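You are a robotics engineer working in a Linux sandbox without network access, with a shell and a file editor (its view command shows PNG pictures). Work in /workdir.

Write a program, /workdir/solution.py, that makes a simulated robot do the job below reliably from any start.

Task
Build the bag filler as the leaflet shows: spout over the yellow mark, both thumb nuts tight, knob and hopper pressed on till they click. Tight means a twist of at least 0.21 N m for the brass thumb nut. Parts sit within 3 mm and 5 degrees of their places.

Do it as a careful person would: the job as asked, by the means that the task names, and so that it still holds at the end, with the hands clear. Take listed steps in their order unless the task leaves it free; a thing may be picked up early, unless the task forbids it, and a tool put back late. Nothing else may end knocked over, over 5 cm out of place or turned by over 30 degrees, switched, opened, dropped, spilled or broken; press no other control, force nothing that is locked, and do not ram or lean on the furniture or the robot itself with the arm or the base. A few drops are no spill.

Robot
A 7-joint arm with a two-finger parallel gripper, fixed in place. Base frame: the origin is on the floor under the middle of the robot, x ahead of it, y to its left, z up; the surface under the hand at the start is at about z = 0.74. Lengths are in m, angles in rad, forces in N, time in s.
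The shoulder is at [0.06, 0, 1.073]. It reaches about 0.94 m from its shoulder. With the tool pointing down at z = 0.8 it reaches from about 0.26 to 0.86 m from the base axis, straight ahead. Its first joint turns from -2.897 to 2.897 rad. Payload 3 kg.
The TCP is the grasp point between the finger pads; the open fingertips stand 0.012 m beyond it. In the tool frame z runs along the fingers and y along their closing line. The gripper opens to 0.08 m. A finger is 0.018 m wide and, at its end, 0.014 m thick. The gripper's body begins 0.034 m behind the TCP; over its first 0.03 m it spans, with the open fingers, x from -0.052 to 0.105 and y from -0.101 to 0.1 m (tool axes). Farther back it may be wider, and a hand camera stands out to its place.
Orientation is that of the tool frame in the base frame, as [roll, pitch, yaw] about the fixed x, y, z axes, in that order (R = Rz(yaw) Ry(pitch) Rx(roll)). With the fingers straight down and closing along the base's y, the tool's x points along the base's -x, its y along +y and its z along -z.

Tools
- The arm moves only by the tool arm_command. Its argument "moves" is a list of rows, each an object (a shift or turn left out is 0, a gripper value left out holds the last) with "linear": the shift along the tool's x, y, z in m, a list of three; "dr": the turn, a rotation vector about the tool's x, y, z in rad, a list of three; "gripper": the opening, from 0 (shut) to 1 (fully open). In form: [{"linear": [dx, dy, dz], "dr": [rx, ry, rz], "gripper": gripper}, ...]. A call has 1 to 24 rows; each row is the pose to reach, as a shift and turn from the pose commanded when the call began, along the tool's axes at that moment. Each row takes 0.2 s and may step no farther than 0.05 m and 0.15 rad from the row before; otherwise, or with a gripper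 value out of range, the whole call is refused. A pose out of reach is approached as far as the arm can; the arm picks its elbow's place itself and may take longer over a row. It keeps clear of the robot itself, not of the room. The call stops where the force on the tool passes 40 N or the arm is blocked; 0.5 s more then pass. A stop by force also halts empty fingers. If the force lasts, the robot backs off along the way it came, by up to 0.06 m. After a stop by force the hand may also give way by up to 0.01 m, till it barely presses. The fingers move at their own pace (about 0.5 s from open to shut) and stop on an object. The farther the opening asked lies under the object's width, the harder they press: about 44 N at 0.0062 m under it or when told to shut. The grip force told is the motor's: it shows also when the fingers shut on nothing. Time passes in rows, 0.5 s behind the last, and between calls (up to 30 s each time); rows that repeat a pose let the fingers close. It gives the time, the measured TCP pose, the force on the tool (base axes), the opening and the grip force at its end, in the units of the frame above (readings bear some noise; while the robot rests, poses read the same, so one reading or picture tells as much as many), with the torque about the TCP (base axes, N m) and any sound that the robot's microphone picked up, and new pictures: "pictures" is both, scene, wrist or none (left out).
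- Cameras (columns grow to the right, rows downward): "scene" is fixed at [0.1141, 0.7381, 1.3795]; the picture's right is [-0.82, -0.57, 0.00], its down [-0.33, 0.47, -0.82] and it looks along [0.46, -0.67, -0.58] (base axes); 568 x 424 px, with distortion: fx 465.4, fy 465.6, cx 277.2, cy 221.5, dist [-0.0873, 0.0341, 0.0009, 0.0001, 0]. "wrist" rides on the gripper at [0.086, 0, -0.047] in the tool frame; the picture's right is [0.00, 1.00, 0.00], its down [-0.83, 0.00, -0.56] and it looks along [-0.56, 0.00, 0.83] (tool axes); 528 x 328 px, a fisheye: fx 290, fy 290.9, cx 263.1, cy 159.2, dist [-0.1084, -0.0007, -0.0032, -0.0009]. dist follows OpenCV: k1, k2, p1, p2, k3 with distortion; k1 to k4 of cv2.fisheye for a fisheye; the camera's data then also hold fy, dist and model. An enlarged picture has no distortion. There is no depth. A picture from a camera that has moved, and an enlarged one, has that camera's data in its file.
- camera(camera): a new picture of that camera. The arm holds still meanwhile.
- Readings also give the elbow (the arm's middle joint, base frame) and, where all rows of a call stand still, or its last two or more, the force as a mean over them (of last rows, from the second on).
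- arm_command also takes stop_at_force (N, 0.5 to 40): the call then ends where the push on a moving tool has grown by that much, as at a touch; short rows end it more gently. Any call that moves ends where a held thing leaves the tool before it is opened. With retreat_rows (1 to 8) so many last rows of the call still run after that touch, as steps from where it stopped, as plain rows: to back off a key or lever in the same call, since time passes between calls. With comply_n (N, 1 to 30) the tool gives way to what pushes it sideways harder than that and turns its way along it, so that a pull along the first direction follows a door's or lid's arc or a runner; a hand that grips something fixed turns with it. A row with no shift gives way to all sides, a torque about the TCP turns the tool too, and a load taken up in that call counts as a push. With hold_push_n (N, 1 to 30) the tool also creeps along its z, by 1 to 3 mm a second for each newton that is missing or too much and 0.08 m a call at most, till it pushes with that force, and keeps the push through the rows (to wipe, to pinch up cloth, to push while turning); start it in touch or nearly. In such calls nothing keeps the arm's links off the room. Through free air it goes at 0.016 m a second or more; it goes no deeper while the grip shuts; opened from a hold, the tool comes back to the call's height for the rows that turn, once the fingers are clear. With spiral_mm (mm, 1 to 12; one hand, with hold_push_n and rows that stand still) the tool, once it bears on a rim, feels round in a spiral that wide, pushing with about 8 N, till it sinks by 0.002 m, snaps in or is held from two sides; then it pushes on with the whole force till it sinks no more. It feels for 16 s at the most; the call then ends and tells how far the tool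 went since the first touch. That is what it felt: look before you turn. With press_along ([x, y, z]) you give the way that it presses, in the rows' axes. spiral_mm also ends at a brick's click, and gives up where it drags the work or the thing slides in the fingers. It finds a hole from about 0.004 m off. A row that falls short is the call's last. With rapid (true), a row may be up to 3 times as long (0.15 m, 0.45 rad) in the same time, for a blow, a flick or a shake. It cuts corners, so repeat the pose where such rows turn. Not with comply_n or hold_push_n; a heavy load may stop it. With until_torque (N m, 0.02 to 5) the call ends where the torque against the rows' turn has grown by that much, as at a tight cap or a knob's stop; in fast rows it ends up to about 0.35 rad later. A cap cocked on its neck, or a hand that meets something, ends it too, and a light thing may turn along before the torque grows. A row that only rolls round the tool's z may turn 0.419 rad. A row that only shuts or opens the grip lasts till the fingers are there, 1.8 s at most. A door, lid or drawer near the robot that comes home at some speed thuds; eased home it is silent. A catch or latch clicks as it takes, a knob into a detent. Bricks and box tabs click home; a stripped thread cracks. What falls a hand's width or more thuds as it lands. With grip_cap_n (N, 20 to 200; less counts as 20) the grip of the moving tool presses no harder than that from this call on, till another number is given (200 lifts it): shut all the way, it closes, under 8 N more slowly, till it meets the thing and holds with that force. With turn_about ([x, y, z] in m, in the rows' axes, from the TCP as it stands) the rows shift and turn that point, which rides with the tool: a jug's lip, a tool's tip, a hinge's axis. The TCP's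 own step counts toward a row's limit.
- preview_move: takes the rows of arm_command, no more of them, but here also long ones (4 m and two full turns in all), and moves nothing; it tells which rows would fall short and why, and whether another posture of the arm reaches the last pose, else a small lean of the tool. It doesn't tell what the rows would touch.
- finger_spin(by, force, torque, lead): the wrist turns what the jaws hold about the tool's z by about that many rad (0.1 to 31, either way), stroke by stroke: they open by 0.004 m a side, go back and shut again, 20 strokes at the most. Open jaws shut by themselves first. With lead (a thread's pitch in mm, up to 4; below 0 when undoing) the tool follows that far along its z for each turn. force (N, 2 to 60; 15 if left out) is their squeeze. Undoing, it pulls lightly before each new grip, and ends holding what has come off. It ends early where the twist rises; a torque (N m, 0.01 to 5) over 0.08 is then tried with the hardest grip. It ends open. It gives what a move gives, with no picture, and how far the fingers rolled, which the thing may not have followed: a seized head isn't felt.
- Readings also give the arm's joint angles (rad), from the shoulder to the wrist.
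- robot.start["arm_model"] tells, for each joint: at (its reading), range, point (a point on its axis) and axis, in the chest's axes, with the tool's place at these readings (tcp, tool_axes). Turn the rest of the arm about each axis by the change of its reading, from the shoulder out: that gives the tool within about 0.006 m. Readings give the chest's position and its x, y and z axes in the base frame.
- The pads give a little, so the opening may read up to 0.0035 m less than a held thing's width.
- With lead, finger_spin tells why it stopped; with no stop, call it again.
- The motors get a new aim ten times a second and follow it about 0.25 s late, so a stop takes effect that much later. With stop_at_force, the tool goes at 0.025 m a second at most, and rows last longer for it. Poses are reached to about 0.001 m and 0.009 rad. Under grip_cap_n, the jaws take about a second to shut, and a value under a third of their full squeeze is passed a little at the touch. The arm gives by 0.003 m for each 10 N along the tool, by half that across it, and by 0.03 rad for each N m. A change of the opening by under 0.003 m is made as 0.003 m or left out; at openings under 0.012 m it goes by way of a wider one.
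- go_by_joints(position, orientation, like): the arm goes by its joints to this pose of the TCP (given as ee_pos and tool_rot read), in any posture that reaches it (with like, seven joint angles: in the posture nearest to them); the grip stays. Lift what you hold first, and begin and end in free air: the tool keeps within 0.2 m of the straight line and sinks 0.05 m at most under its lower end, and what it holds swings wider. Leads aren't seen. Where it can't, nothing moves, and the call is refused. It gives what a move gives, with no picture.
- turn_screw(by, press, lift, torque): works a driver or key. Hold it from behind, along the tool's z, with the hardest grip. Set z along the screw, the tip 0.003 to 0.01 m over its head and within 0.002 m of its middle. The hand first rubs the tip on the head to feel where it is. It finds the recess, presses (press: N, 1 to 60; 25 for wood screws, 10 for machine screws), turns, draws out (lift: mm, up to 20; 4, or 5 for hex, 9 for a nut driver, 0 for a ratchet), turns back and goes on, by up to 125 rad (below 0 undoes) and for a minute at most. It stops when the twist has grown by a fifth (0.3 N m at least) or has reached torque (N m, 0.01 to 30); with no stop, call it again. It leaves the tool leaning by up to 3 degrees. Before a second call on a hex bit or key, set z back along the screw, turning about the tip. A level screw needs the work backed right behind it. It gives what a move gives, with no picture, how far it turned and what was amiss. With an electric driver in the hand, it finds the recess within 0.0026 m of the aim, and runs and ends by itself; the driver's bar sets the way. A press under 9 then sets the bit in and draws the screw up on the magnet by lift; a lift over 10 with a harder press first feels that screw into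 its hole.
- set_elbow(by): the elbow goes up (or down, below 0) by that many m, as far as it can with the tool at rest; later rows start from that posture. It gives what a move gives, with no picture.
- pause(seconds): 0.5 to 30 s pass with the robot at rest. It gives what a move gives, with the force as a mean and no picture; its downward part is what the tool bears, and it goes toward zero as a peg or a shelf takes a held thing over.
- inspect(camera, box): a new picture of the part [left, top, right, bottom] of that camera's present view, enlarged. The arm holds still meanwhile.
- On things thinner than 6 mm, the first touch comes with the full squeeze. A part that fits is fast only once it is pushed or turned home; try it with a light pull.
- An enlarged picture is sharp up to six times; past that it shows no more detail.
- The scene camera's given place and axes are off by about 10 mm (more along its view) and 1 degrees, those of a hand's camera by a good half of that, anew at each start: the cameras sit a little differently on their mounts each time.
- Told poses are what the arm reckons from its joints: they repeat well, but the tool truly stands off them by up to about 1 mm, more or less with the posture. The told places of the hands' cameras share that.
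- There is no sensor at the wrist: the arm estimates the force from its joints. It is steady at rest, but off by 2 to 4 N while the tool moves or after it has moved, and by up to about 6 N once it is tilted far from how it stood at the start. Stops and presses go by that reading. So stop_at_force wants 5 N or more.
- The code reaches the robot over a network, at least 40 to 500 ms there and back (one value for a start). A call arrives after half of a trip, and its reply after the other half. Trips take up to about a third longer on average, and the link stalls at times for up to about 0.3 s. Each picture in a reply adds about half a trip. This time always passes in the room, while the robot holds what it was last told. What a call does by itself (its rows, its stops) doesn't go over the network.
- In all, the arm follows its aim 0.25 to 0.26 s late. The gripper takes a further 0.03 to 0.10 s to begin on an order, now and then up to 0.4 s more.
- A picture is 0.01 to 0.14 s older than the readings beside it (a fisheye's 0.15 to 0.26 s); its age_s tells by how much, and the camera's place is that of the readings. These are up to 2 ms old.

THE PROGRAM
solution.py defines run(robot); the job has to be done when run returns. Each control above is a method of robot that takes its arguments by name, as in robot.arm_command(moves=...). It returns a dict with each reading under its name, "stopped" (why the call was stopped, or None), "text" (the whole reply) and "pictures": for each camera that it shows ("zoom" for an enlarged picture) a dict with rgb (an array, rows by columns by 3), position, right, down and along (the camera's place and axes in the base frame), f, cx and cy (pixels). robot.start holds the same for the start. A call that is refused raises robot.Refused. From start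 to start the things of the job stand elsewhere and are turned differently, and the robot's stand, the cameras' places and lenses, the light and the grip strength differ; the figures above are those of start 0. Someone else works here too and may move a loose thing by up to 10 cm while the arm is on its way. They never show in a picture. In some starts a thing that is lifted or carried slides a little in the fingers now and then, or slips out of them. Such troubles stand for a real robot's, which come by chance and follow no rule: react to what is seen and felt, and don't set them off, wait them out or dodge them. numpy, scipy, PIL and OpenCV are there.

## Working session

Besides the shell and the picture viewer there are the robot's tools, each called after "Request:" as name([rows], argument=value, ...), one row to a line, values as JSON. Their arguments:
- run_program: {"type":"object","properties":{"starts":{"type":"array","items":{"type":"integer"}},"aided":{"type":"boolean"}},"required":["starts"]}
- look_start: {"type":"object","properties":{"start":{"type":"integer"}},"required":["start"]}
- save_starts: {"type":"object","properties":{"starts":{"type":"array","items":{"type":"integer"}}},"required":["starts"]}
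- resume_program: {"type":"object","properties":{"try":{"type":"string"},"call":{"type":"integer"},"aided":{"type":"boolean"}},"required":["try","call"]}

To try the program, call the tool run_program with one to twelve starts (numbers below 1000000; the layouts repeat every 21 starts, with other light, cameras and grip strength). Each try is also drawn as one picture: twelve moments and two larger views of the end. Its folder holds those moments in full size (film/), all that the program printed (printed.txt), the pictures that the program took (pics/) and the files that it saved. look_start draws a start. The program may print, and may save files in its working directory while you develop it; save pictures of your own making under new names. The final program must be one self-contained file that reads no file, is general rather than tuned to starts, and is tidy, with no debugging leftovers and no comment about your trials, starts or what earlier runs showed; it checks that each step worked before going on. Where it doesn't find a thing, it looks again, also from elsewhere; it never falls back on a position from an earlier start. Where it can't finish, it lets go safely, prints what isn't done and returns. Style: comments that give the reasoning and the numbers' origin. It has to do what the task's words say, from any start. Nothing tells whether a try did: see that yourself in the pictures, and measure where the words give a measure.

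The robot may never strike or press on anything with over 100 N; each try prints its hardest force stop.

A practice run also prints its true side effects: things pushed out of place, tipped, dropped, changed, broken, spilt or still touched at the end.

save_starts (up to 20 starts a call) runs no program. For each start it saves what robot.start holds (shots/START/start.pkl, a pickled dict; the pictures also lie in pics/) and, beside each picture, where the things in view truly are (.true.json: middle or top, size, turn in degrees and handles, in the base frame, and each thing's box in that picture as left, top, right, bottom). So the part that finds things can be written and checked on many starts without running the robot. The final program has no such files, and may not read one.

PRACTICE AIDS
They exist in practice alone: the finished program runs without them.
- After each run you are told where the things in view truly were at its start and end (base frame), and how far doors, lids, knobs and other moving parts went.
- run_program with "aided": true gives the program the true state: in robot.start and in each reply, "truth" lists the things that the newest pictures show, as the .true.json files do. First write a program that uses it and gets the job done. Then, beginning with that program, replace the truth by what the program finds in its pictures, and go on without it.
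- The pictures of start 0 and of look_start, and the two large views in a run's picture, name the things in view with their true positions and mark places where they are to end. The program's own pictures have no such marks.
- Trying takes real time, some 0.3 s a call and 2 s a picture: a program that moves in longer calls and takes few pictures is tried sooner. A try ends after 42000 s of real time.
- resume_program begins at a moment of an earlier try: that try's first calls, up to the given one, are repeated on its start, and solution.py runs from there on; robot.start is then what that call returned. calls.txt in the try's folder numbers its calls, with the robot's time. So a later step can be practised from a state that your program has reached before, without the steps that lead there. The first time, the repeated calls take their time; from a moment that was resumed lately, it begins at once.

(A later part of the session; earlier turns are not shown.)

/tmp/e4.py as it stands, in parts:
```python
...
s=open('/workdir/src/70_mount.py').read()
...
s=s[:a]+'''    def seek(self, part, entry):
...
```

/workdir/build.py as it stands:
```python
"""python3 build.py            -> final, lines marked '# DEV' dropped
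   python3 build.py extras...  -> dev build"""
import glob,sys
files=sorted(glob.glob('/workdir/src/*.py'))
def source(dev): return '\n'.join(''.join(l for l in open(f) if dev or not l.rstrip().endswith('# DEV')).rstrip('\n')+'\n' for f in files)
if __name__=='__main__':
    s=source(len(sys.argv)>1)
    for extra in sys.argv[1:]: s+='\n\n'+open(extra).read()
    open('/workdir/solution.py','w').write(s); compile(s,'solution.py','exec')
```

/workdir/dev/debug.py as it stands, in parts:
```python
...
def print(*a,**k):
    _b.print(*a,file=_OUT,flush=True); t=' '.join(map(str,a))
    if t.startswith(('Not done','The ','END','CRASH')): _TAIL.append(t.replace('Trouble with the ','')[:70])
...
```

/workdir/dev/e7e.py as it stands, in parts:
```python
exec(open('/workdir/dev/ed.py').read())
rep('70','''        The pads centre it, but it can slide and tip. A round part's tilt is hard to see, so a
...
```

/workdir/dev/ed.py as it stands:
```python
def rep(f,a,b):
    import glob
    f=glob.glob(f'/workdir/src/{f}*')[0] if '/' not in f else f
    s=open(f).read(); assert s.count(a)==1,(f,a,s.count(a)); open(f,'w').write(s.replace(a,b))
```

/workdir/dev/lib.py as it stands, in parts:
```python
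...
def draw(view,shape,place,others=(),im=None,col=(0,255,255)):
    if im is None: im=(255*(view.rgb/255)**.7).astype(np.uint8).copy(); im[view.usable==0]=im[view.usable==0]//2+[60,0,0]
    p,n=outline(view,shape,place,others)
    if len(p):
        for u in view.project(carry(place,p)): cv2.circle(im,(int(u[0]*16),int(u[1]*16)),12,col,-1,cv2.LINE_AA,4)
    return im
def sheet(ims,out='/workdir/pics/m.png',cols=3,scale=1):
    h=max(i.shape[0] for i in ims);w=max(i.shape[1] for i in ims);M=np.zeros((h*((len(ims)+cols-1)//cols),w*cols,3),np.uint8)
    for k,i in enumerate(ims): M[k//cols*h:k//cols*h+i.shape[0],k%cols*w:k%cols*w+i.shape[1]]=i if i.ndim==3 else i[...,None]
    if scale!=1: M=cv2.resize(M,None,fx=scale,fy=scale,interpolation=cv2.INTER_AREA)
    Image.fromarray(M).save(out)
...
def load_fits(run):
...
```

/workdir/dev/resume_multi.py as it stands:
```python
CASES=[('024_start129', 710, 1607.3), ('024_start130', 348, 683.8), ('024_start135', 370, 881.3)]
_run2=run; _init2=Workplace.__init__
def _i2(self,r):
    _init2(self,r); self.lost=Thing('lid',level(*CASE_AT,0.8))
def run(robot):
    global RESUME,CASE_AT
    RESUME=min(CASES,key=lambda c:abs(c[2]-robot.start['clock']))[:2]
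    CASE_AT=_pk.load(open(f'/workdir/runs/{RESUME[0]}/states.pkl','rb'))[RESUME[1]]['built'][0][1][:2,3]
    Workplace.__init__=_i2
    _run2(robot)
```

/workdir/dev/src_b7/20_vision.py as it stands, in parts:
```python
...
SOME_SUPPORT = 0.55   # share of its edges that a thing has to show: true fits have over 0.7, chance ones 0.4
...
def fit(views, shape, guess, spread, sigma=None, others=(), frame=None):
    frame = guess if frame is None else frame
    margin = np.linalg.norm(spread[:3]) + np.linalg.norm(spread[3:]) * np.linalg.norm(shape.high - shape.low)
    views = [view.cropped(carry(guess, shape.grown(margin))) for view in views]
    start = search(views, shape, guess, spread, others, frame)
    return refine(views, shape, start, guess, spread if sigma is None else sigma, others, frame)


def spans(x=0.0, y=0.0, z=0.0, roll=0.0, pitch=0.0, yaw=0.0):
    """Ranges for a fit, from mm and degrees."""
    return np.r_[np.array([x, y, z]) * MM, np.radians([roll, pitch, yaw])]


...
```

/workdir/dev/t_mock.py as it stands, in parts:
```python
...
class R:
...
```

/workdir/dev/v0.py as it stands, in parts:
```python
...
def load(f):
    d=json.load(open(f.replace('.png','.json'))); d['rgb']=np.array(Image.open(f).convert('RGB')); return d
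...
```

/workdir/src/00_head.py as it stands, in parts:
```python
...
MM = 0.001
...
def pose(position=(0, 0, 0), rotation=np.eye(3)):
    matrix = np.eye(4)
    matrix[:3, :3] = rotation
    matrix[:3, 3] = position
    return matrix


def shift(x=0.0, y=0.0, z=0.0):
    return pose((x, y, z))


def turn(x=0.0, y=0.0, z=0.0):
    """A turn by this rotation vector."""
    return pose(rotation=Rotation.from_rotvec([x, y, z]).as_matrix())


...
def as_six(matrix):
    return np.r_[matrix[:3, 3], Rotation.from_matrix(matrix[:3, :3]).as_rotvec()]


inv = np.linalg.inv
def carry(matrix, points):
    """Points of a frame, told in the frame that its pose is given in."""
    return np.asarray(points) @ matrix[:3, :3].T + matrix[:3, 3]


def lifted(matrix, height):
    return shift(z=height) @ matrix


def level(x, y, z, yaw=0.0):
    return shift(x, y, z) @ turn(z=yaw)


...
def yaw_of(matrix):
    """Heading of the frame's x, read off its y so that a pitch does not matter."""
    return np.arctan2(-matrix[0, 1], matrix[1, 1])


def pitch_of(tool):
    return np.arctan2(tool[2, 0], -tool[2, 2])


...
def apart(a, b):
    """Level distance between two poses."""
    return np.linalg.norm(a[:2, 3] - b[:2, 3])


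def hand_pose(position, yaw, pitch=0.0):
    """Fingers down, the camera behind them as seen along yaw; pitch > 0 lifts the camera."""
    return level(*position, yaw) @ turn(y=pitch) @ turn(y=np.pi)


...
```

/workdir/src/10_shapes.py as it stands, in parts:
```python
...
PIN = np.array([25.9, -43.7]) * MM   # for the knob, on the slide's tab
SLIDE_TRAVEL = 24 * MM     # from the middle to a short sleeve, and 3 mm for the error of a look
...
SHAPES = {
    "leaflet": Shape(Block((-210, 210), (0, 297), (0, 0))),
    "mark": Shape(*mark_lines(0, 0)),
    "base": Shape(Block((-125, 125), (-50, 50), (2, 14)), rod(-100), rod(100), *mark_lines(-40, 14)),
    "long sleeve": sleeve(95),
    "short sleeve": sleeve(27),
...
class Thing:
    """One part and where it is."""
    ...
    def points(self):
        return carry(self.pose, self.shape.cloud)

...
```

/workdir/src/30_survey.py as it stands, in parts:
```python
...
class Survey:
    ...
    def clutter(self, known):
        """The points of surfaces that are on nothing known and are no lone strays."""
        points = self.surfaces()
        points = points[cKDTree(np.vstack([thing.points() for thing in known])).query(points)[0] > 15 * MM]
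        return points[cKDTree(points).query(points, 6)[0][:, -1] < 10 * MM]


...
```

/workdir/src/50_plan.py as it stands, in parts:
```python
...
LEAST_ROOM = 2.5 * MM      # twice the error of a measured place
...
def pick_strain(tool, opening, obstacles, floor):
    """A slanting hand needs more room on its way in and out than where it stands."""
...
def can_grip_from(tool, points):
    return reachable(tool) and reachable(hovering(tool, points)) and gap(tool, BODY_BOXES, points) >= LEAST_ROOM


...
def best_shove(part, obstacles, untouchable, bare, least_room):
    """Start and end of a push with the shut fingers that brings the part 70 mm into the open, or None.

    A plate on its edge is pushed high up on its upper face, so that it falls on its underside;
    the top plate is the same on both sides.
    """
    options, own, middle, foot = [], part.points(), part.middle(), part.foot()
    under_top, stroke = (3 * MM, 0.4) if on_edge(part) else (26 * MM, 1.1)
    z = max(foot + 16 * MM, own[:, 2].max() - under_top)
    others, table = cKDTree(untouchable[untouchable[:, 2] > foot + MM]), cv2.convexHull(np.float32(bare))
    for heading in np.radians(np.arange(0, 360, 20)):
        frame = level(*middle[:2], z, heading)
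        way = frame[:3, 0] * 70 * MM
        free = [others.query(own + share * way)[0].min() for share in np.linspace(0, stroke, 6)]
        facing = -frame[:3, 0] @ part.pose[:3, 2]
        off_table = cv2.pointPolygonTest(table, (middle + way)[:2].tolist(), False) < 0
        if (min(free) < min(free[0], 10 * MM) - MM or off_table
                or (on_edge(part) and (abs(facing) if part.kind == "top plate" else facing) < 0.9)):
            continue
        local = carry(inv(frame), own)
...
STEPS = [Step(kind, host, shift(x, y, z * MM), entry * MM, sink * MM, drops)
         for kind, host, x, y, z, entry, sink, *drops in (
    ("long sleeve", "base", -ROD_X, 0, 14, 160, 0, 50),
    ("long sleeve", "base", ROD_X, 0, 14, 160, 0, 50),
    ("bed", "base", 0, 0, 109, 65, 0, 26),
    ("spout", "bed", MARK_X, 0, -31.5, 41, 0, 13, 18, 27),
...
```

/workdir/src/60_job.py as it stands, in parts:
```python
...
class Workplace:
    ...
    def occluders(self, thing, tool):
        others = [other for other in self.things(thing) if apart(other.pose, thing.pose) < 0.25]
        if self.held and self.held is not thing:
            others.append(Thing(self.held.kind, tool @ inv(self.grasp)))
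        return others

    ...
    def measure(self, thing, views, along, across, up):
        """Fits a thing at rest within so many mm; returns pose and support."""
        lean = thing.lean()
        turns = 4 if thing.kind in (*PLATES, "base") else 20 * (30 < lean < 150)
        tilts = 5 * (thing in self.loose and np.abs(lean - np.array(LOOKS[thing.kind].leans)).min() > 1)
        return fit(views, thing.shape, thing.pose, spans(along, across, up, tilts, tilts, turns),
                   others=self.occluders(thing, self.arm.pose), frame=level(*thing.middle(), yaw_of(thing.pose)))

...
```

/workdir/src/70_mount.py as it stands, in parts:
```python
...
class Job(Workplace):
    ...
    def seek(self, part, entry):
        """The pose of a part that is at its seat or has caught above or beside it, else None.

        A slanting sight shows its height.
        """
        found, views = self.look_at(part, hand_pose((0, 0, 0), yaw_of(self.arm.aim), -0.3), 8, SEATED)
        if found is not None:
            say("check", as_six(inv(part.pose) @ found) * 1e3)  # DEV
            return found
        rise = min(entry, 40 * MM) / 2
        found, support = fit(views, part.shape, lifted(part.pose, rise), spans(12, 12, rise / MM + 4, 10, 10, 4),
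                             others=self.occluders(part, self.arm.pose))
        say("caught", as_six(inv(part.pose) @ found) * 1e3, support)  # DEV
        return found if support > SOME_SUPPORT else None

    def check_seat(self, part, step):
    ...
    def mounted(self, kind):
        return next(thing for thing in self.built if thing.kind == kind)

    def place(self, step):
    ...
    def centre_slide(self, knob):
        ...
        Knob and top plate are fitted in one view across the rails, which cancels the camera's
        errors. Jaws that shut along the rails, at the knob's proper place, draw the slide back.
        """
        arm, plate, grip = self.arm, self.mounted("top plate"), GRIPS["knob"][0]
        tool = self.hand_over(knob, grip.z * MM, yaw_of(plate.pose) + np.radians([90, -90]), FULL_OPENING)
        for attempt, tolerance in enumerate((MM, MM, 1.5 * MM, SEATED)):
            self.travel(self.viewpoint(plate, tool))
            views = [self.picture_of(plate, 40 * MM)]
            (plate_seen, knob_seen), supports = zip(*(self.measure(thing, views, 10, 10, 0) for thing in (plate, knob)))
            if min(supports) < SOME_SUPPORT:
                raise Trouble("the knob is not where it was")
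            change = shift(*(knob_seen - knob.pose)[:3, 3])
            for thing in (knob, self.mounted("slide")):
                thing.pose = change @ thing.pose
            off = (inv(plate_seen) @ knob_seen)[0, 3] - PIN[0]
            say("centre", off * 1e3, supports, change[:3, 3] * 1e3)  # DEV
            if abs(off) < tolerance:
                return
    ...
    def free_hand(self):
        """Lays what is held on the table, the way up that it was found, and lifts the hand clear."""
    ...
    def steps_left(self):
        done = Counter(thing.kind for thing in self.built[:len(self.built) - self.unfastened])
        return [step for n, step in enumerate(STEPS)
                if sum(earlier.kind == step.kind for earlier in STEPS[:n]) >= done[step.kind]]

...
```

View /workdir/pics/m.png

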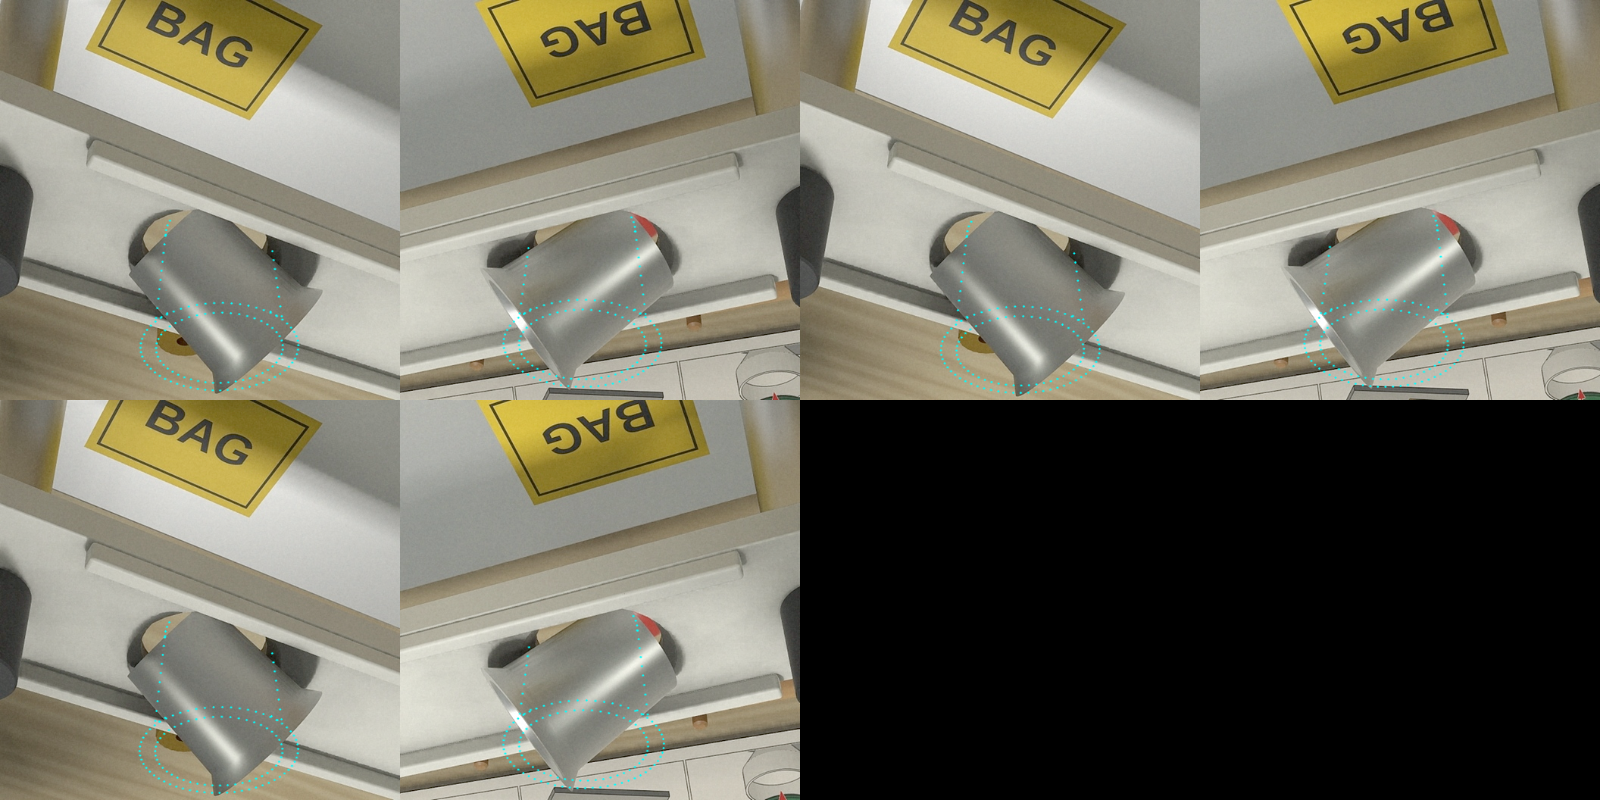

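```bash
cd /workdir; python3 - <<'EOF'
exec(open('/workdir/dev/ed.py').read())
rep('70','''        rise = min(entry, 40 * MM) / 2
        found, support = fit(views, part.shape, lifted(part.pose, rise), spans(12, 12, rise / MM + 4, 10, 10, 4),
                             others=self.occluders(part, self.arm.pose))
        say("caught", as_six(inv(part.pose) @ found) * 1e3, support)  # DEV
        return found if support > SOME_SUPPORT else None
''','''        rise, others = min(entry, 40 * MM) / 2, self.occluders(part, self.arm.pose)
        found, support = fit(views, part.shape, lifted(part.pose, rise), spans(12, 12, rise / MM + 4, 10, 10, 4),
                             others=others)
        if part.kind == "spout" and support < SOME_SUPPORT:
            # It can also lie aslant in its hole, with its middle some 12 mm over the bed.
            middle = carry(part.pose, [0, 0, entry + 12 * MM])
            frames = [level(*middle, np.radians(yaw)) @ turn(y=np.radians(lean))
                      for yaw in range(0, 360, 30) for lean in (30, 60, 90)]
            found, support = max((fit(views, part.shape, frame @ shift(*-part.shape.middle), spans(9, 9, 9, 15, 15),
                                      others=others, frame=frame) for frame in frames), key=lambda pair: pair[1])
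        say("caught", as_six(inv(part.pose) @ found) * 1e3, support)  # DEV
        return found if support > SOME_SUPPORT else None
''')
rep('70','''            (plate_seen, knob_seen), supports = zip(*(self.measure(thing, views, 10, 10, 0) for thing in (plate, knob)))
''','''            fits = self.measure(plate, views, 10, 10, 0), self.measure(knob, views, SLIDE_TRAVEL / MM, 10, 0)
            (plate_seen, knob_seen), supports = zip(*fits)
''')
EOF
cat > /tmp/t10.py <<'EOF'
exec(open('/workdir/dev/lib.py').read())
def say(*a): print(*[np.round(x,2) if not isinstance(x,str) else x for x in a])
L=load_fits('029_start135'); ims=[]; out=[]
for i in (6,13,20,27):
    e=L[i]; j=Job.__new__(Job); j.look_at=lambda *a:(None,e['views']); j.occluders=lambda *a:e['others']
    class A: aim=pose=np.eye(4)
    j.arm=A; p=Thing('spout',lifted(e['guess'],-.02)); t0=time.time(); f=j.seek(p,.041)
    if f is not None:
        t=Thing('spout',f); print(t.middle(),t.lean(),time.time()-t0); out.append(f)
        for v in e['views']:
            im=draw(v,SHAPES['spout'],f,e['others']); k=300/max(im.shape); ims.append(cv2.resize(im,None,fx=k,fy=k))
sheet(ims,cols=4); pickle.dump(out,open('/tmp/sp.pkl','wb'))
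EOF
OMP_NUM_THREADS=1 python3 /tmp/t10.py
```

```text
caught [-11.89   1.84  38.3   46.24 969.29 -54.71] 0.88
[0.638  0.184  0.8669] 55.591497787181204 26.819897413253784
caught [-11.87   1.39  38.09  48.25 972.97 -54.4 ] 0.87
[0.6379 0.1839 0.8667] 55.808009407911285 25.44691300392151
caught [-12.31   1.5   38.26  44.72 969.41 -52.19] 0.87
[0.6382 0.1842 0.8669] 55.59509238487453 19.97944664955139
caught [-12.26   1.71  38.44  48.91 972.89 -54.61] 0.86
[0.6382 0.1842 0.867 ] 55.80537165366404 21.12639570236206
```

```bash
cd /workdir; cat > /tmp/t11.py <<'EOF'
src=open('/workdir/dev/t_fall.py').read().split("rng=np")[0]; exec(src)
S=pickle.load(open('/workdir/runs/029_start135/states.pkl','rb')); w=S[425]; f=pickle.load(open('/tmp/sp.pkl','rb'))[0]
for yaw in map(int,sys.argv[1:]):
    r=R(pickle.load(open(f'/workdir/shots/135/start.pkl','rb'))); JOB=j=Job(r); j.clutter,j.bare=w['clutter'],w['bare']; j.surveys=1
    j.built=[Thing(*t) for t in w['built']]; j.loose=[Thing(*t) for t in w['loose']]; t0=time.time(); OUT.clear()
    c=j.mounted('bed').pose@STEPS[3].seat; p=Thing('spout',c@turn(z=np.radians(yaw))@inv(c)@f); j.loose.append(p); j.clutter=j.clutter[cKDTree(p.points()).query(j.clutter)[0]>.015]
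    for att in range(3):
        try:
            if att: j.free_hand()
            j.place(STEPS[3]); res='ok'; break
        except Trouble as e: res=str(e); OUT.append('T:'+res[-12:])
    print(yaw,' '.join(OUT),res,'gap',r.worst[0],'cpu',round(time.time()-t0),[s.kind for s in j.steps_left()][:2],flush=True)
EOF
export OMP_NUM_THREADS=1; (timeout 500 python3 /tmp/t11.py 0 60 120 > /tmp/m1.txt 2>&1 &) ; timeout 500 python3 /tmp/t11.py 90 180 270; sleep 20; cat /tmp/m1.txt
```

```text
90 A-spo(56>0+0 p31/-25) PLAN30/30 ok gap 0.0083 cpu 21 ['slide', 'top plate']
180 T:ip the spout ROUGH p-15 w40 T:o be gripped A-spo(56>0+0 p51/-5) PLAN30/30 ok gap 0.0083 cpu 59 ['slide', 'top plate']
270 A-spo(56>0+0 p-31/25) PLAN30/30 ok gap 0.0083 cpu 13 ['slide', 'top plate']
0 A-spo(56>0+0 p26/-30) PLAN30/30 ok gap 0.0083 cpu 17 ['slide', 'top plate']
60 A-spo(56>0+0 p-45/10) PLAN30/30 ok gap 0.0083 cpu 17 ['slide', 'top plate']
120 ROUGH p-15 w41 T:o be gripped A-spo(56>0+0 p30/-25) PLAN30/30 ok gap 0.0083 cpu 34 ['slide', 'top plate']
```

```bash
cd /workdir; cat > /tmp/t12.py <<'EOF'
exec(open('/workdir/dev/lib.py').read())
L=load_fits('030_start129')
for i in range(63,72):
    e=L[i]
    if e['kind']=='knob':
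        f,s=fit(e['views'],SHAPES['knob'],e['guess'],spans(24,10,0),others=e['others'],frame=e['frame']); P=L[i-1]['found']
        print(i,round(e['support'],2),round(s,2),((inv(P)@f)[0,3]-PIN[0])*1e3)
# undisturbed runs: the wider search must give the same
for r in sorted(glob.glob('/workdir/runs/023_*/fits.pkl')):
    L=load_fits(r.split('/')[-2]); o=[]
    for i,e in enumerate(L):
        if e['kind']=='knob' and abs(e['spread'][0]-.01)<1e-9 and e['spread'][2]==0:
            fr=level(*Thing('knob',e['guess']).middle(),yaw_of(e['guess']))
            f,s=fit(e['views'],SHAPES['knob'],e['guess'],spans(24,10,0),others=e['others'],frame=fr); o.append(f"k{e['support']:.2f}>{s:.2f} d{apart(f,e['found'])*1e3:.1f}")
        if e['kind']=='slide' and abs(e['spread'][0]-.008)<1e-9:
            fr=level(*Thing('slide',e['guess']).middle(),yaw_of(e['guess']))
            f,s=fit(e['views'],SHAPES['slide'],e['guess'],spans(24,8,2.5,0,0,4),others=e['others'],frame=fr); o.append(f"s{e['support']:.2f}>{s:.2f} d{apart(f,e['found'])*1e3:.1f}")
    print(r.split('/')[-2],*o,flush=True)
EOF
OMP_NUM_THREADS=1 timeout 560 python3 /tmp/t12.py
cat >> dev/resume_multi.py <<'EOF'
_pl3=Job.place
def _p3(self,step):
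    if step.kind=={'024_start135':'top plate','024_start130':'nut'}.get(RESUME[0]): raise KeyError('test over')
    return _pl3(self,step)
Job.place=_p3
EOF
python3 build.py dev/debug.py dev/resume_multi.py
```

```text
64 0.84 0.82 17.7822303669408
66 0.4 0.86 0.4862268158167052
68 0.33 0.86 0.5154879374456924
70 0.37 0.86 0.6384658753080599
023_start100 s0.90>0.90 d0.0 s0.82>0.81 d0.0 k0.88>0.90 d0.0
023_start101 s0.95>0.96 d0.0 s0.74>0.73 d0.0 k0.93>0.93 d0.0 k0.93>0.91 d0.0
023_start102 s0.89>0.87 d0.0 s0.81>0.83 d0.0 k0.93>0.93 d0.0
023_start83 s0.48>0.48 d0.0 s0.64>0.63 d0.0 s0.94>0.93 d0.0 s0.84>0.85 d0.1 k0.93>0.91 d0.0
023_start87 s0.88>0.89 d0.0 s0.81>0.74 d0.0 s0.92>0.90 d0.2 k0.86>0.84 d0.1 k0.91>0.87 d0.0
023_start90 s0.91>0.89 d0.0 s0.81>0.82 d0.0 k0.90>0.90 d0.1
023_start92 s0.93>0.92 d0.0 s0.90>0.89 d0.1 k0.90>0.91 d0.0
023_start95 s0.94>0.92 d0.0 s0.77>0.75 d0.2 k0.93>0.91 d0.0 k0.95>0.93 d0.0
023_start96 s0.91>0.92 d0.0 s0.79>0.84 d0.1 k0.89>0.89 d0.0 k0.89>0.89 d0.0
023_start97 s0.90>0.89 d0.0 s0.74>0.77 d0.1 k0.91>0.91 d0.1 k0.93>0.93 d0.1
023_start98 s0.91>0.92 d0.0 s0.83>0.85 d0.1 k0.95>0.91 d0.2 k0.93>0.90 d0.0
023_start99 s0.91>0.91 d0.0 s0.80>0.85 d0.1 k0.93>0.93 d0.1 k0.93>0.91 d0.0
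```

Request:
resume_program(try="024_start135", call=370, aided=true)

```text
start 135: the program ran to its end; ended at 1188 s after 125 calls; force stops 0; side effects: none; picture: runs/031_start135/film.png
truly, at the start (base frame, m): filler base middle [0.638, 0.148, 0.827], turned -87.0 degrees; long sleeve middle [0.81, 0.245, 0.795], turned 90.0 degrees; short sleeve middle [0.753, 0.267, 0.753], turned 146.0 degrees; long sleeve middle [0.81, 0.065, 0.795], turned 90.0 degrees; short sleeve middle [0.732, 0.045, 0.753], turned -54.0 degrees; white slide bed middle [0.69, 0.35, 0.748], turned 0.0 degrees; steel spout middle [0.79, -0.001, 0.76], turned -171.0 degrees; green portion slide middle [0.645, -0.047, 0.756], turned 0.0 degrees; grey top plate middle [0.617, 0.466, 0.745], turned 17.0 degrees; green hopper lid middle [0.529, -0.231, 0.756], turned -55.0 degrees; brass thumb nut middle [0.466, 0.098, 0.748], turned -45.0 degrees; brass thumb nut middle [0.531, -0.009, 0.748], turned 91.0 degrees; red slide knob middle [0.727, 0.177, 0.756], turned 27.0 degrees; hopper middle [0.778, -0.099, 0.779], turned -178.0 degrees
truly, at the end (base frame, m): filler base middle [0.638, 0.148, 0.827], turned -88.0 degrees; long sleeve middle [0.635, 0.248, 0.801], turned 83.0 degrees; short sleeve middle [0.635, 0.248, 0.872], turned -34.0 degrees; long sleeve middle [0.642, 0.048, 0.801], turned 101.0 degrees; short sleeve middle [0.642, 0.048, 0.872], turned 156.0 degrees; white slide bed middle [0.639, 0.148, 0.857], turned -88.0 degrees; steel spout middle [0.638, 0.188, 0.838], turned -132.0 degrees; green portion slide middle [0.622, 0.146, 0.875], turned -88.0 degrees; grey top plate middle [0.617, 0.466, 0.745], turned 17.0 degrees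; green hopper lid middle [0.529, -0.231, 0.756], turned -55.0 degrees; brass thumb nut middle [0.466, 0.098, 0.748], turned -45.0 degrees; brass thumb nut middle [0.531, -0.009, 0.748], turned 91.0 degrees; red slide knob middle [0.727, 0.177, 0.756], turned 27.0 degrees; hopper middle [0.778, -0.099, 0.779], turned -178.0 degrees; peg board middle [0.81, 0.155, 0.755], turned -90.0 degrees; leaflet middle [0.96, 0.161, 0.873], turned -92.0 degrees
CRASH | END real 3895
```

Request:
resume_program(try="024_start130", call=348, aided=true)

```text
start 130: the program ran to its end; ended at 1989 s after 522 calls; force stops 0; side effects: none; picture: runs/032_start130/film.png
truly, at the start (base frame, m): filler base middle [0.575, 0.155, 0.827], turned -90.0 degrees; long sleeve middle [0.76, 0.241, 0.795], turned 88.0 degrees; short sleeve middle [0.664, 0.2, 0.753], turned 109.0 degrees; long sleeve middle [0.753, 0.061, 0.795], turned 88.0 degrees; short sleeve middle [0.671, 0.26, 0.753], turned 15.0 degrees; white slide bed middle [0.598, 0.343, 0.748], turned -4.0 degrees; steel spout middle [0.684, -0.205, 0.76], turned -21.0 degrees; green portion slide middle [0.605, -0.028, 0.756], turned -3.0 degrees; grey top plate middle [0.649, 0.45, 0.745], turned 2.0 degrees; green hopper lid middle [0.41, -0.109, 0.756], turned -105.0 degrees; brass thumb nut middle [0.689, 0.059, 0.748], turned -34.0 degrees; brass thumb nut middle [0.418, 0.144, 0.748], turned -100.0 degrees; red slide knob middle [0.74, -0.183, 0.756], turned 180.0 degrees; hopper middle [0.742, -0.059, 0.779], turned 88.0 degrees; peg board middle [0.756, 0.151, 0.755], turned -92.0 degrees
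truly, at the end (base frame, m): filler base middle [0.575, 0.156, 0.827], turned -90.0 degrees; long sleeve middle [0.574, 0.256, 0.801], turned 66.0 degrees; short sleeve middle [0.575, 0.056, 0.872], turned -48.0 degrees; long sleeve middle [0.575, 0.056, 0.801], turned 82.0 degrees; white slide bed middle [0.574, 0.156, 0.857], turned -90.0 degrees; steel spout middle [0.574, 0.196, 0.837], turned -58.0 degrees; green portion slide middle [0.557, 0.156, 0.875], turned -90.0 degrees; grey top plate middle [0.574, 0.156, 0.891], turned 90.0 degrees; green hopper lid middle [0.41, -0.109, 0.756], turned -105.0 degrees; brass thumb nut middle [0.708, 0.055, 0.748], turned -37.0 degrees; brass thumb nut middle [0.418, 0.144, 0.748], turned -100.0 degrees; red slide knob middle [0.74, -0.183, 0.756], turned 180.0 degrees; peg board middle [0.763, 0.15, 0.755], turned -96.0 degrees; leaflet middle [0.909, 0.186, 0.873], turned -90.0 degrees
CRASH | END real 6921
```

```bash
cd /workdir; for r in $(ls runs | tail -2); do echo == $r; grep -v "untwist\|go_by_j\|^  File\|^    " runs/$r/log.txt | cut -c1-190 | head -60; done
```

```text
== 031_start135
SURVEY call 416 sim 964 cpu 33 real 2819 [-7.6 3.1 -5.0 1.8 4.4 0.8] top[617 467 745]r1.6 sli[366 256 756]r1.4 hop[779 -98 779]r1.7 lid[529 -230 756]r1.5 nut[532 -9 748]r1.8 nut[467 99 748]r
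   look base [0.5 -0.8 -0.4 0.0 0.0 -9.9] 0.863 #0
   host [0.4 -0.5 -0.0 0.0 0.0 -10.0] #1
   look bed [0.3 0.1 -1.1 0.0 -0.0 -3.9] 0.846 #2
   host [0.4 1.1 -0.0 0.0 0.0 -3.5] #3
   look spout [-3.1 5.8 0.7 0.0 -0.0 0.0] 0.203 #4
   look spout [-1.7 -3.4 -0.9 0.0 0.0 0.0] 0.117 #5
   caught [-12.6 0.5 39.2 -6.1 1009.0 -23.7] 0.928 #42
SPOUT call 425 sim 1010 cpu 61 real 3008
   aside spout [341.0 437.6] [32.8 -0.9 -25.0] 57.8 0 0 1.79 #42
   hover [0.2 -0.3 -0.1] 0.889 0.844 57.8 #43
   grip 39.1 44.3 [-0.5 1.6 0.2] [-0.3 -0.3 -0.4 -2.1 -6.0 -4.9] #44
   first [-0.2 0.1 0.0 0.0 -6.4 -0.0] 0.786 0.539 #48
   slide [0.7 -1.2 -0.5 0.0 -39.0 -0.0] 0.932 1.82 #53
   plan 2.93 [30.3 30.0] 12.8 539 [0.0 0.0 46.5] 0 #53
   look bed [0.1 0.0 -0.8 0.0 0.0 -7.5] 0.927 #54
   host [0.2 -0.0 -0.0 0.0 0.0 -7.4] #55
   hover [-0.5 -0.1 0.2] 0.927 0.739 0.346 #56
   grip 38.9 43.9 [0.7 0.8 1.0] [0.2 0.5 -0.0 5.0 2.4 6.0] #57
   first [-0.4 -0.5 -0.1 -0.0 -0.1 -0.0] 0.893 0.658 #61
   slide [-0.2 0.7 0.6 -0.0 0.9 -0.0] 0.837 0.914 #65
   down [0.1 0.1 12.5] [-0.8 -1.0 -0.4] #65
   look spout [0.3 1.6 0.3 0.0 0.0 -0.0] 0.889 #66
   check [0.4 1.9 0.0 0.0 0.0 -0.0] #67
SLIDE call 473 sim 1143 cpu 83 real 3666
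   plan 0.166 [-0.0 -0.0] 0 356 [-30.0 -0.0 27.0] 0 #67
   look bed [0.1 0.4 -1.1 -0.0 -0.0 -2.4] 0.943 #68
   host [0.9 0.3 -0.0 -0.0 -0.0 -2.3] #69
   hover [0.9 -0.9 -0.3] 0.917 0.74 0 #70
   grip 44.2 44.2 [-1.6 0.3 2.9] [0.5 0.0 0.2 -0.6 -8.0 1.0] #71
   first [-0.0 -0.5 0.7 0.0 1.0 3.5] 0.922 0.949 #75
   slide [0.2 -0.4 0.0 -0.0 1.1 0.5] 0.904 0.52 #79
   down [-0.7 -0.6 0.5] [-1.1 1.3 0.5] #79
   look slide [1.5 -0.4 0.1 -0.0 -0.0 -5.5] 0.864 #80
   check [1.4 -0.4 0.0 -0.0 -0.0 -5.7] #81
Traceback (most recent call last):
KeyError: 'test over'

END real 3895
== 032_start130
SURVEY call 396 sim 755 cpu 97 real 2424 [4.2 -0.7 -3.6 -4.0 4.3 -8.4] top[681 154 753]r1.3 hop[333 -340 779]r1.8 lid[408 -108 756]r1.5 nut[417 144 748]r1.8 nut[686 59 748]r1.1 kno[740 -183 
   look base [-1.1 0.2 0.2 0.0 -0.0 2.0] 0.89 #0
   host [-1.1 0.1 0.0 0.0 -0.0 2.7] #1
   look bed [-0.2 -0.6 0.3 0.0 -0.0 3.2] 0.863 #2
   host [-0.2 -0.8 0.0 0.0 -0.0 3.2] #3
   look slide [-2.1 0.9 0.6 -0.0 -0.0 2.2] 0.896 #4
   check [-1.2 0.8 0.0 -0.0 -0.0 2.0] #5
TOP PLATE call 402 sim 794 cpu 103 real 2539
   aside top plate [383.2 407.3] [40.0 -0.0 40.0] 8.54e-07 0 0 4.11 #5
   hover [1.5 -0.7 0.0] 0.639 0.748 1.21e-06 #6
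   grip 0 21.5 [-1.9 -0.3 1.5] [0.2 -0.3 -1.1 5.5 3.9 1.2] #7
Trouble with the top plate: what the fingers felt was not the top plate.
SURVEY call 457 sim 906 cpu 163 real 2958 [4.2 -0.7 -3.6 -4.0 4.3 -8.4] top[662 158 745]r1.5 hop[333 -340 779]r1.8 lid[409 -109 756]r1.7 nut[708 54 748]r1.8 nut[417 143 748]r1.7 kno[740 -183
   look base [-0.5 0.6 0.7 0.0 0.0 2.3] 0.88 #8
   host [-0.4 0.3 0.0 0.0 0.0 3.7] #9
   look bed [-0.0 0.0 0.3 -0.0 -0.0 0.6] 0.8 #10
   host [-0.0 -0.2 0.0 -0.0 -0.0 0.7] #11
   look slide [-1.9 0.9 0.7 -0.0 0.0 -2.0] 0.893 #12
   check [-0.9 0.7 0.0 -0.0 -0.0 -1.7] #13
TOP PLATE call 463 sim 945 cpu 169 real 3063
   look top plate [-0.0 -1.0 0.3 0.0 0.0 1.1] 0.892 #14
   shove [688.5 5.8 756.0] [675.2 81.7 756.0] -17.2 #15
Trouble with the top plate: the top plate lay too awkwardly to be gripped.
SURVEY call 519 sim 1071 cpu 268 real 3500 [4.2 -0.7 -3.6 -4.0 4.3 -8.4] top[650 214 745]r1.5 hop[332 -340 779]r1.8 lid[409 -108 756]r1.7 nut[417 143 748]r1.8 nut[708 54 748]r1.8 kno[740 -18
   look base [-0.2 0.1 0.4 0.0 -0.0 -1.3] 0.936 #16
   host [-0.1 -0.2 0.0 0.0 -0.0 0.4] #17
   look bed [-0.0 -0.1 0.3 -0.0 -0.0 -0.2] 0.895 #18
   host [-0.0 -0.3 0.0 -0.0 -0.0 -0.3] #19
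   look slide [-1.6 1.1 0.4 -0.0 -0.0 -0.2] 0.919 #20
   check [-1.1 1.0 0.0 -0.0 -0.0 -0.6] #21
TOP PLATE call 525 sim 1111 cpu 274 real 3592
Trouble with the top plate: there is no way to grip the top plate.
SURVEY call 573 sim 1216 cpu 428 real 4000 [4.2 -0.7 -3.6 -4.0 4.3 -8.4] top[650 214 745]r1.2 hop[333 -341 779]r1.7 lid[409 -109 756]r1.7 nut[708 54 748]r1.8 nut[417 143 748]r1.8 kno[740 -18
   look base [-0.4 0.3 0.4 0.0 -0.0 -2.8] 0.891 #22
   host [-0.3 0.0 0.0 0.0 -0.0 -1.6] #23
   look bed [0.3 0.4 0.2 -0.0 -0.0 0.4] 0.809 #24
   host [0.3 0.3 0.0 -0.0 -0.0 0.5] #25
   look slide [-1.6 0.9 0.5 -0.0 -0.0 0.1] 0.903 #26
   check [-0.9 0.8 0.0 -0.0 -0.0 -0.3] #27
TOP PLATE call 579 sim 1256 cpu 434 real 4105
Trouble with the top plate: there is no way to grip the top plate.
SURVEY call 622 sim 1352 cpu 597 real 4529 [4.2 -0.7 -3.6 -4.0 4.3 -8.4] top[650 214 745]r0.9 hop[333 -340 779]r1.8 lid[409 -108 756]r1.7 nut[417 143 748]r1.8 nut[708 54 748]r1.7 kno[740 -18
   look base [-0.0 0.7 0.7 0.0 -0.0 -1.5] 0.898 #28
   host [0.0 0.4 0.0 0.0 -0.0 -0.3] #29
   look bed [0.1 -0.1 0.2 -0.0 -0.0 0.6] 0.806 #30
   host [0.1 -0.3 0.0 -0.0 -0.0 0.5] #31
   look slide [-1.6 0.9 0.1 -0.0 -0.0 -0.7] 0.919 #32
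   check [-1.5 0.9 0.0 -0.0 -0.0 -0.8] #33
TOP PLATE call 628 sim 1392 cpu 603 real 4634
Trouble with the top plate: there is no way to grip the top plate.
SURVEY call 675 sim 1493 cpu 772 real 5054 [4.2 -0.7 -3.6 -4.0 4.3 -8.4] hop[333 -340 779]r1.7 lid[409 -109 756]r1.7 nut[708 54 748]r1.8 nut[417 143 748]r1.8 kno[740 -183 756]r1.7 bas[575 15
   look base [0.0 0.3 0.6 0.0 -0.0 -0.9] 0.874 #34
   host [0.0 -0.0 0.0 0.0 -0.0 0.4] #35
   look top plate [3.0 7.6 1.9 -0.0 -0.0 -1.0] 0.29 #36
   look top plate [-8.9 -4.3 1.6 0.0 0.0 66.3] 0.363 #37
   caught [-5.6 -9.1 -3.6 -165.0 -121.0 -19.6] 0.326 #38
TOP PLATE call 682 sim 1538 cpu 777 real 5174
Trouble with the top plate: no top plate is to be seen.
SURVEY call 729 sim 1612 cpu 814 real 5429 [4.2 -0.7 -3.6 -4.0 4.3 -8.4] top[650 214 745]r1.5 hop[333 -340 779]r1.8 lid[409 -108 756]r1.7 nut[417 143 748]r1.8 nut[708 54 748]r1.8 kno[740 -18
   look base [-0.0 -0.1 -0.3 0.0 0.0 0.3] 0.844 #39
```

```bash
cd /workdir; grep -v "untwist\|go_by_j\|^  File\|^    " runs/032_start130/log.txt | cut -c1-190 | sed -n '60,140p' | grep -v "look base\|host\|look bed\|look slide\|check"
```

```text
TOP PLATE call 735 sim 1652 cpu 819 real 5554
Trouble with the top plate: there is no way to grip the top plate.
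SURVEY call 778 sim 1749 cpu 965 real 6023 [4.2 -0.7 -3.6 -4.0 4.3 -8.4] top[650 214 745]r1.1 hop[333 -340 779]r1.7 lid[409 -109 756]r1.7 nut[708 54 748]r1.8 nut[417 143 748]r1.7 kno[740 -18
TOP PLATE call 784 sim 1788 cpu 970 real 6147
   look top plate [-0.3 -1.1 0.3 -0.0 -0.0 1.9] 0.856 #51
   shove [677.0 61.6 756.0] [663.6 137.4 756.0] -17.2 #52
Trouble with the top plate: the top plate lay too awkwardly to be gripped.
SURVEY call 838 sim 1908 cpu 1039 real 6603 [4.2 -0.7 -3.6 -4.0 4.3 -8.4] top[650 271 745]r1.6 hop[333 -340 779]r1.8 lid[409 -108 756]r1.7 nut[416 143 748]r1.9 nut[708 54 748]r1.8 kno[740 -1
TOP PLATE call 844 sim 1939 cpu 1043 real 6698
   plan 1.57 [10.0 10.0] 0 619 [-65.0 0.0 14.9] 0 #58
   hover [1.2 -0.8 0.7] 0.701 0.74 1.21e-06 #61
   grip 51.5 39.1 [-1.3 -0.7 0.4] [-0.3 0.2 -0.3 5.5 0.5 0.7] #62
   first [0.5 -0.4 -0.4 0.0 3.6 5.7] 0.632 1.46 #66
   slide [-0.2 -0.2 -0.0 0.0 -0.1 -1.9] 0.692 0.611 #70
   down [0.2 1.0 0.4] [-3.0 -0.2 6.7] #70
   look top plate [0.1 -0.1 1.1 -0.0 0.0 -0.3] 0.824 #71
Traceback (most recent call last):
KeyError: 'test over'

END real 6921
```

```bash
cd /workdir; cat > /tmp/t13.py <<'EOF'
exec(open('/workdir/dev/lib.py').read())
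S=pickle.load(open('/workdir/runs/032_start130/states.pkl','rb'))
for c in (525,579,735,784):
    w=S[c]; j=Job.__new__(Job); j.clutter,j.bare=w['clutter'],w['bare']; j.touched=np.zeros((0,3)); j.held=None
    j.built=[Thing(*t) for t in w['built']]; j.loose=[Thing(*t) for t in w['loose']]; part=[t for t in j.loose if t.kind=='top plate'][0]
    obstacles=j.obstacles(part.pose,part); untouchable=j.obstacles(part.pose,*j.loose)
    own, middle, foot = part.points(), part.middle(), part.foot(); z = max(foot + 16 * MM, own[:, 2].max() - .026)
    others, table = cKDTree(untouchable[untouchable[:, 2] > foot + MM]), cv2.convexHull(np.float32(j.bare))
    print(c,np.round(middle*1e3),round(np.degrees(yaw_of(part.pose))),best_shove(part,obstacles,untouchable,j.bare,MM) is not None)
    for h in range(0,360,20):
        frame = level(*middle[:2], z, np.radians(h)); way = frame[:3, 0] * 70 * MM
        free = [others.query(own + share * way)[0].min() for share in np.linspace(0, 1.1, 6)]
        if min(free)<min(free[0],.01)-3*MM: continue
        local = carry(inv(frame), own); behind = local[np.abs(local[:, 1]) < 30 * MM, 0].min(); best=[]
        for (twist, stand_off), pitch in itertools.product(((0, 18), (90, 34), (180, 18), (270, 34)), (0, -0.3, 0.3)):
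            start = frame @ hand_pose((behind - stand_off * MM, 0, 0), np.radians(twist), pitch)
            st = [shift(*share * way) @ start for share in np.linspace(0, 1.1, 4)]
            if all(map(reachable, st)) and can_grip_from(start, own): best.append(min(pick_strain(t, 0, obstacles, foot)[1] for t in st))
        print('    ',h,np.round(np.array(free)*1e3,1),'room',round(max(best,default=-1)*1e3,1))
EOF
OMP_NUM_THREADS=1 timeout 400 python3 /tmp/t13.py
```

```text
525 [650. 214. 745.] 90 False
     0 [ 3.5 15.  30.2 29.7 14.4  2.7] room -18.9
     20 [ 3.5 13.9 28.4 32.4 18.4  9.5] room -31.3
     40 [ 3.5 11.6 23.  34.8 36.4 29.6] room -32.0
     60 [ 3.5  7.3 15.  22.9 30.3 38.1] room -34.7
     80 [ 3.5  3.6  5.4  7.8 10.4 13.1] room -7.6
     100 [3.5 4.5 3.1 2.6 4.2 2.3] room 3.6
     120 [3.5 2.2 2.2 3.7 2.6 2. ] room -2.7
     140 [3.5 3.7 2.3 2.6 4.1 2.4] room -13.5
     160 [3.5 2.  2.3 3.7 2.4 3.1] room -20.3
     180 [3.5 3.5 3.6 3.6 3.7 3.7] room -10.1
     200 [3.5 2.3 2.  3.4 2.6 2.7] room -5.3
     220 [3.5 3.1 2.3 3.  3.7 2. ] room -19.9
     240 [3.5 2.5 2.2 2.9 2.9 2.2] room 4.8
     260 [3.5 5.1 3.6 3.1 4.2 2.4] room -24.0
     280 [ 3.5  4.2  5.8  7.9 10.3 12.7] room -13.5
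     300 [ 3.5  7.5 14.7 22.3 30.2 29.7] room -13.0
     320 [ 3.5 11.2 22.9 34.8 21.5  9.7] room -22.0
     340 [ 3.5 14.1 28.2 32.5 18.1  4.5] room -31.5
579 [650. 214. 745.] 90 False
     0 [ 3.5 15.3 30.5 28.9 13.8  2.3] room -18.6
     20 [ 3.5 14.2 28.6 31.6 17.2  8. ] room -31.2
     40 [ 3.5 11.7 23.3 35.1 34.5 27.7] room -32.0
     60 [ 3.5  7.6 15.2 23.1 30.6 38.3] room -34.7
     80 [ 3.5  3.8  5.7  8.1 10.6 13.3] room -7.8
     100 [3.5 4.4 3.3 2.6 4.  2.4] room 3.5
     120 [3.5 2.1 2.1 3.6 2.6 2. ] room -2.5
     140 [3.5 3.7 2.2 2.8 4.  2.4] room -13.5
     160 [3.5 2.  2.3 3.8 2.5 3.2] room -20.3
     180 [3.5 3.5 3.6 3.6 3.7 3.7] room -10.0
     200 [3.5 2.3 2.  3.5 2.6 3. ] room -5.2
     220 [3.5 3.3 2.3 3.  3.5 2. ] room -19.7
     240 [3.5 2.4 2.1 2.9 2.9 2.1] room 4.8
     260 [3.5 4.9 3.6 3.  4.3 2.4] room 5.5
     280 [ 3.5  4.3  5.8  8.  10.4 12.9] room -0.8
     300 [ 3.5  7.6 15.  22.7 30.3 27.2] room -12.9
     320 [ 3.5 11.5 23.2 32.7 18.9  7.1] room -21.9
     340 [ 3.5 14.2 28.5 31.8 17.2  3.8] room -31.5
735 [650. 214. 745.] 90 False
     0 [ 3.7 15.1 30.3 40.  24.7  9.5] room -18.4
     20 [ 3.7 13.9 28.2 42.7 28.2 14.2] room -31.2
     40 [ 3.7 11.3 22.9 34.8 38.9 27.3] room -32.0
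     60 [ 3.7  7.4 14.8 22.7 30.4 38. ] room -34.7
     80 [ 3.7  3.9  5.6  8.  10.5 13.1] room -7.7
     100 [3.7 4.6 3.3 2.7 4.2 2.4] room 3.7
     120 [3.7 2.2 2.2 3.5 2.7 2.1] room -2.6
     140 [3.7 3.3 2.3 2.9 4.  2.2] room -13.8
     160 [3.7 2.1 2.1 3.9 2.5 2.9] room -20.3
     180 [3.7 3.7 3.8 3.8 3.9 3.9] room -10.1
     200 [3.7 2.2 2.1 3.7 2.3 2.9] room -4.9
     220 [3.7 3.3 2.4 2.7 3.8 2.1] room -19.8
     240 [3.7 2.4 2.1 3.  2.8 2.2] room 4.7
     260 [3.7 5.  3.3 3.  3.9 2.2] room 5.7
     280 [ 3.7  4.   5.4  7.5  9.9 12.5] room -0.8
     300 [ 3.7  7.2 14.7 22.5 29.9 27.6] room -12.8
     320 [ 3.7 11.3 22.8 34.2 19.6  8. ] room -22.0
     340 [ 3.7 13.8 28.2 37.  23.6 12.1] room -31.7
784 [650. 214. 745.] 90 True
     0 [ 3.5 15.4 30.5 27.  12.   2. ] room -18.5
     20 [ 3.5 14.1 28.4 29.7 15.2  4.7] room -31.1
     40 [ 3.5 11.5 23.1 35.  31.9 21.7] room -31.9
     60 [ 3.5  7.6 15.  22.9 30.5 38.2] room -34.7
     80 [ 3.5  3.9  5.8  8.2 10.7 13.3] room -7.8
     100 [3.5 4.3 3.3 2.5 3.9 2.5] room 3.3
     120 [3.5 2.1 2.2 3.7 2.5 2. ] room -2.5
     140 [3.5 3.6 2.2 2.9 4.  2.4] room -13.5
     160 [3.5 2.  2.2 3.9 2.6 3.1] room -20.2
     180 [3.5 3.5 3.5 3.6 3.6 3.6] room -9.9
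     200 [3.5 2.3 2.1 3.6 2.5 3.1] room -5.2
     220 [3.5 3.5 2.3 2.9 3.5 2.1] room -19.7
     240 [3.5 2.5 2.1 2.8 2.9 2.2] room 4.8
     260 [3.5 4.9 3.5 3.1 4.1 2.3] room 6.3
     280 [ 3.5  4.2  5.6  7.7 10.1 12.6] room -0.8
     300 [ 3.5  7.4 14.8 22.6 30.  22.9] room -12.7
     320 [ 3.5 11.5 22.9 26.4 14.5  3.2] room -22.0
     340 [ 3.5 14.  28.3 26.2 14.4  2.6] room -31.5
```

```bash
cd /workdir; python3 - <<'EOF'
exec(open('/workdir/dev/ed.py').read())
rep('50','''    for heading in np.radians(np.arange(0, 360, 20)):
''','''    for heading in yaw_of(part.pose) + np.radians(np.arange(0, 360, 10)):
''')
EOF
cat > /tmp/t14.py <<'EOF'
exec(open('/workdir/dev/lib.py').read())
S=pickle.load(open('/workdir/runs/032_start130/states.pkl','rb'))
for c in (463,525,579,628,735,784):
    w=S[c]; j=Job.__new__(Job); j.clutter,j.bare=w['clutter'],w['bare']; j.touched=np.zeros((0,3)); j.held=None
    j.built=[Thing(*t) for t in w['built']]; j.loose=[Thing(*t) for t in w['loose']]; part=[t for t in j.loose if t.kind=='top plate'][0]
    obstacles=j.obstacles(part.pose,part); untouchable=j.obstacles(part.pose,*j.loose); t0=time.time()
    for lr in (LEAST_ROOM,MM):
        s=best_shove(part,obstacles,untouchable,j.bare,lr)
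        print(c,lr,s and (np.round(s[0][:3,3]*1e3),np.round(s[1][:3,3]*1e3),round(np.degrees(pitch_of(s[0])))),round(time.time()-t0),flush=True)
EOF
OMP_NUM_THREADS=1 timeout 400 python3 /tmp/t14.py
```

```text
463 0.0025 (array([650., 312., 756.]), array([656., 236., 756.]), -17) 6
463 0.001 (array([650., 312., 756.]), array([656., 236., 756.]), -17) 12
525 0.0025 (array([650.,  62., 756.]), array([650., 139., 756.]), -17) 7
525 0.001 (array([650.,  62., 756.]), array([650., 139., 756.]), -17) 16
579 0.0025 (array([650., 366., 756.]), array([650., 289., 756.]), -17) 7
579 0.001 (array([650., 366., 756.]), array([650., 289., 756.]), -17) 14
628 0.0025 (array([649., 366., 756.]), array([650., 289., 756.]), -17) 6
628 0.001 (array([649., 366., 756.]), array([650., 289., 756.]), -17) 12
735 0.0025 (array([649., 366., 756.]), array([650., 289., 756.]), -17) 10
735 0.001 (array([649., 366., 756.]), array([650., 289., 756.]), -17) 17
784 0.0025 (array([649., 366., 756.]), array([650., 289., 756.]), -17) 6
784 0.001 (array([649., 366., 756.]), array([650., 289., 756.]), -17) 14
```

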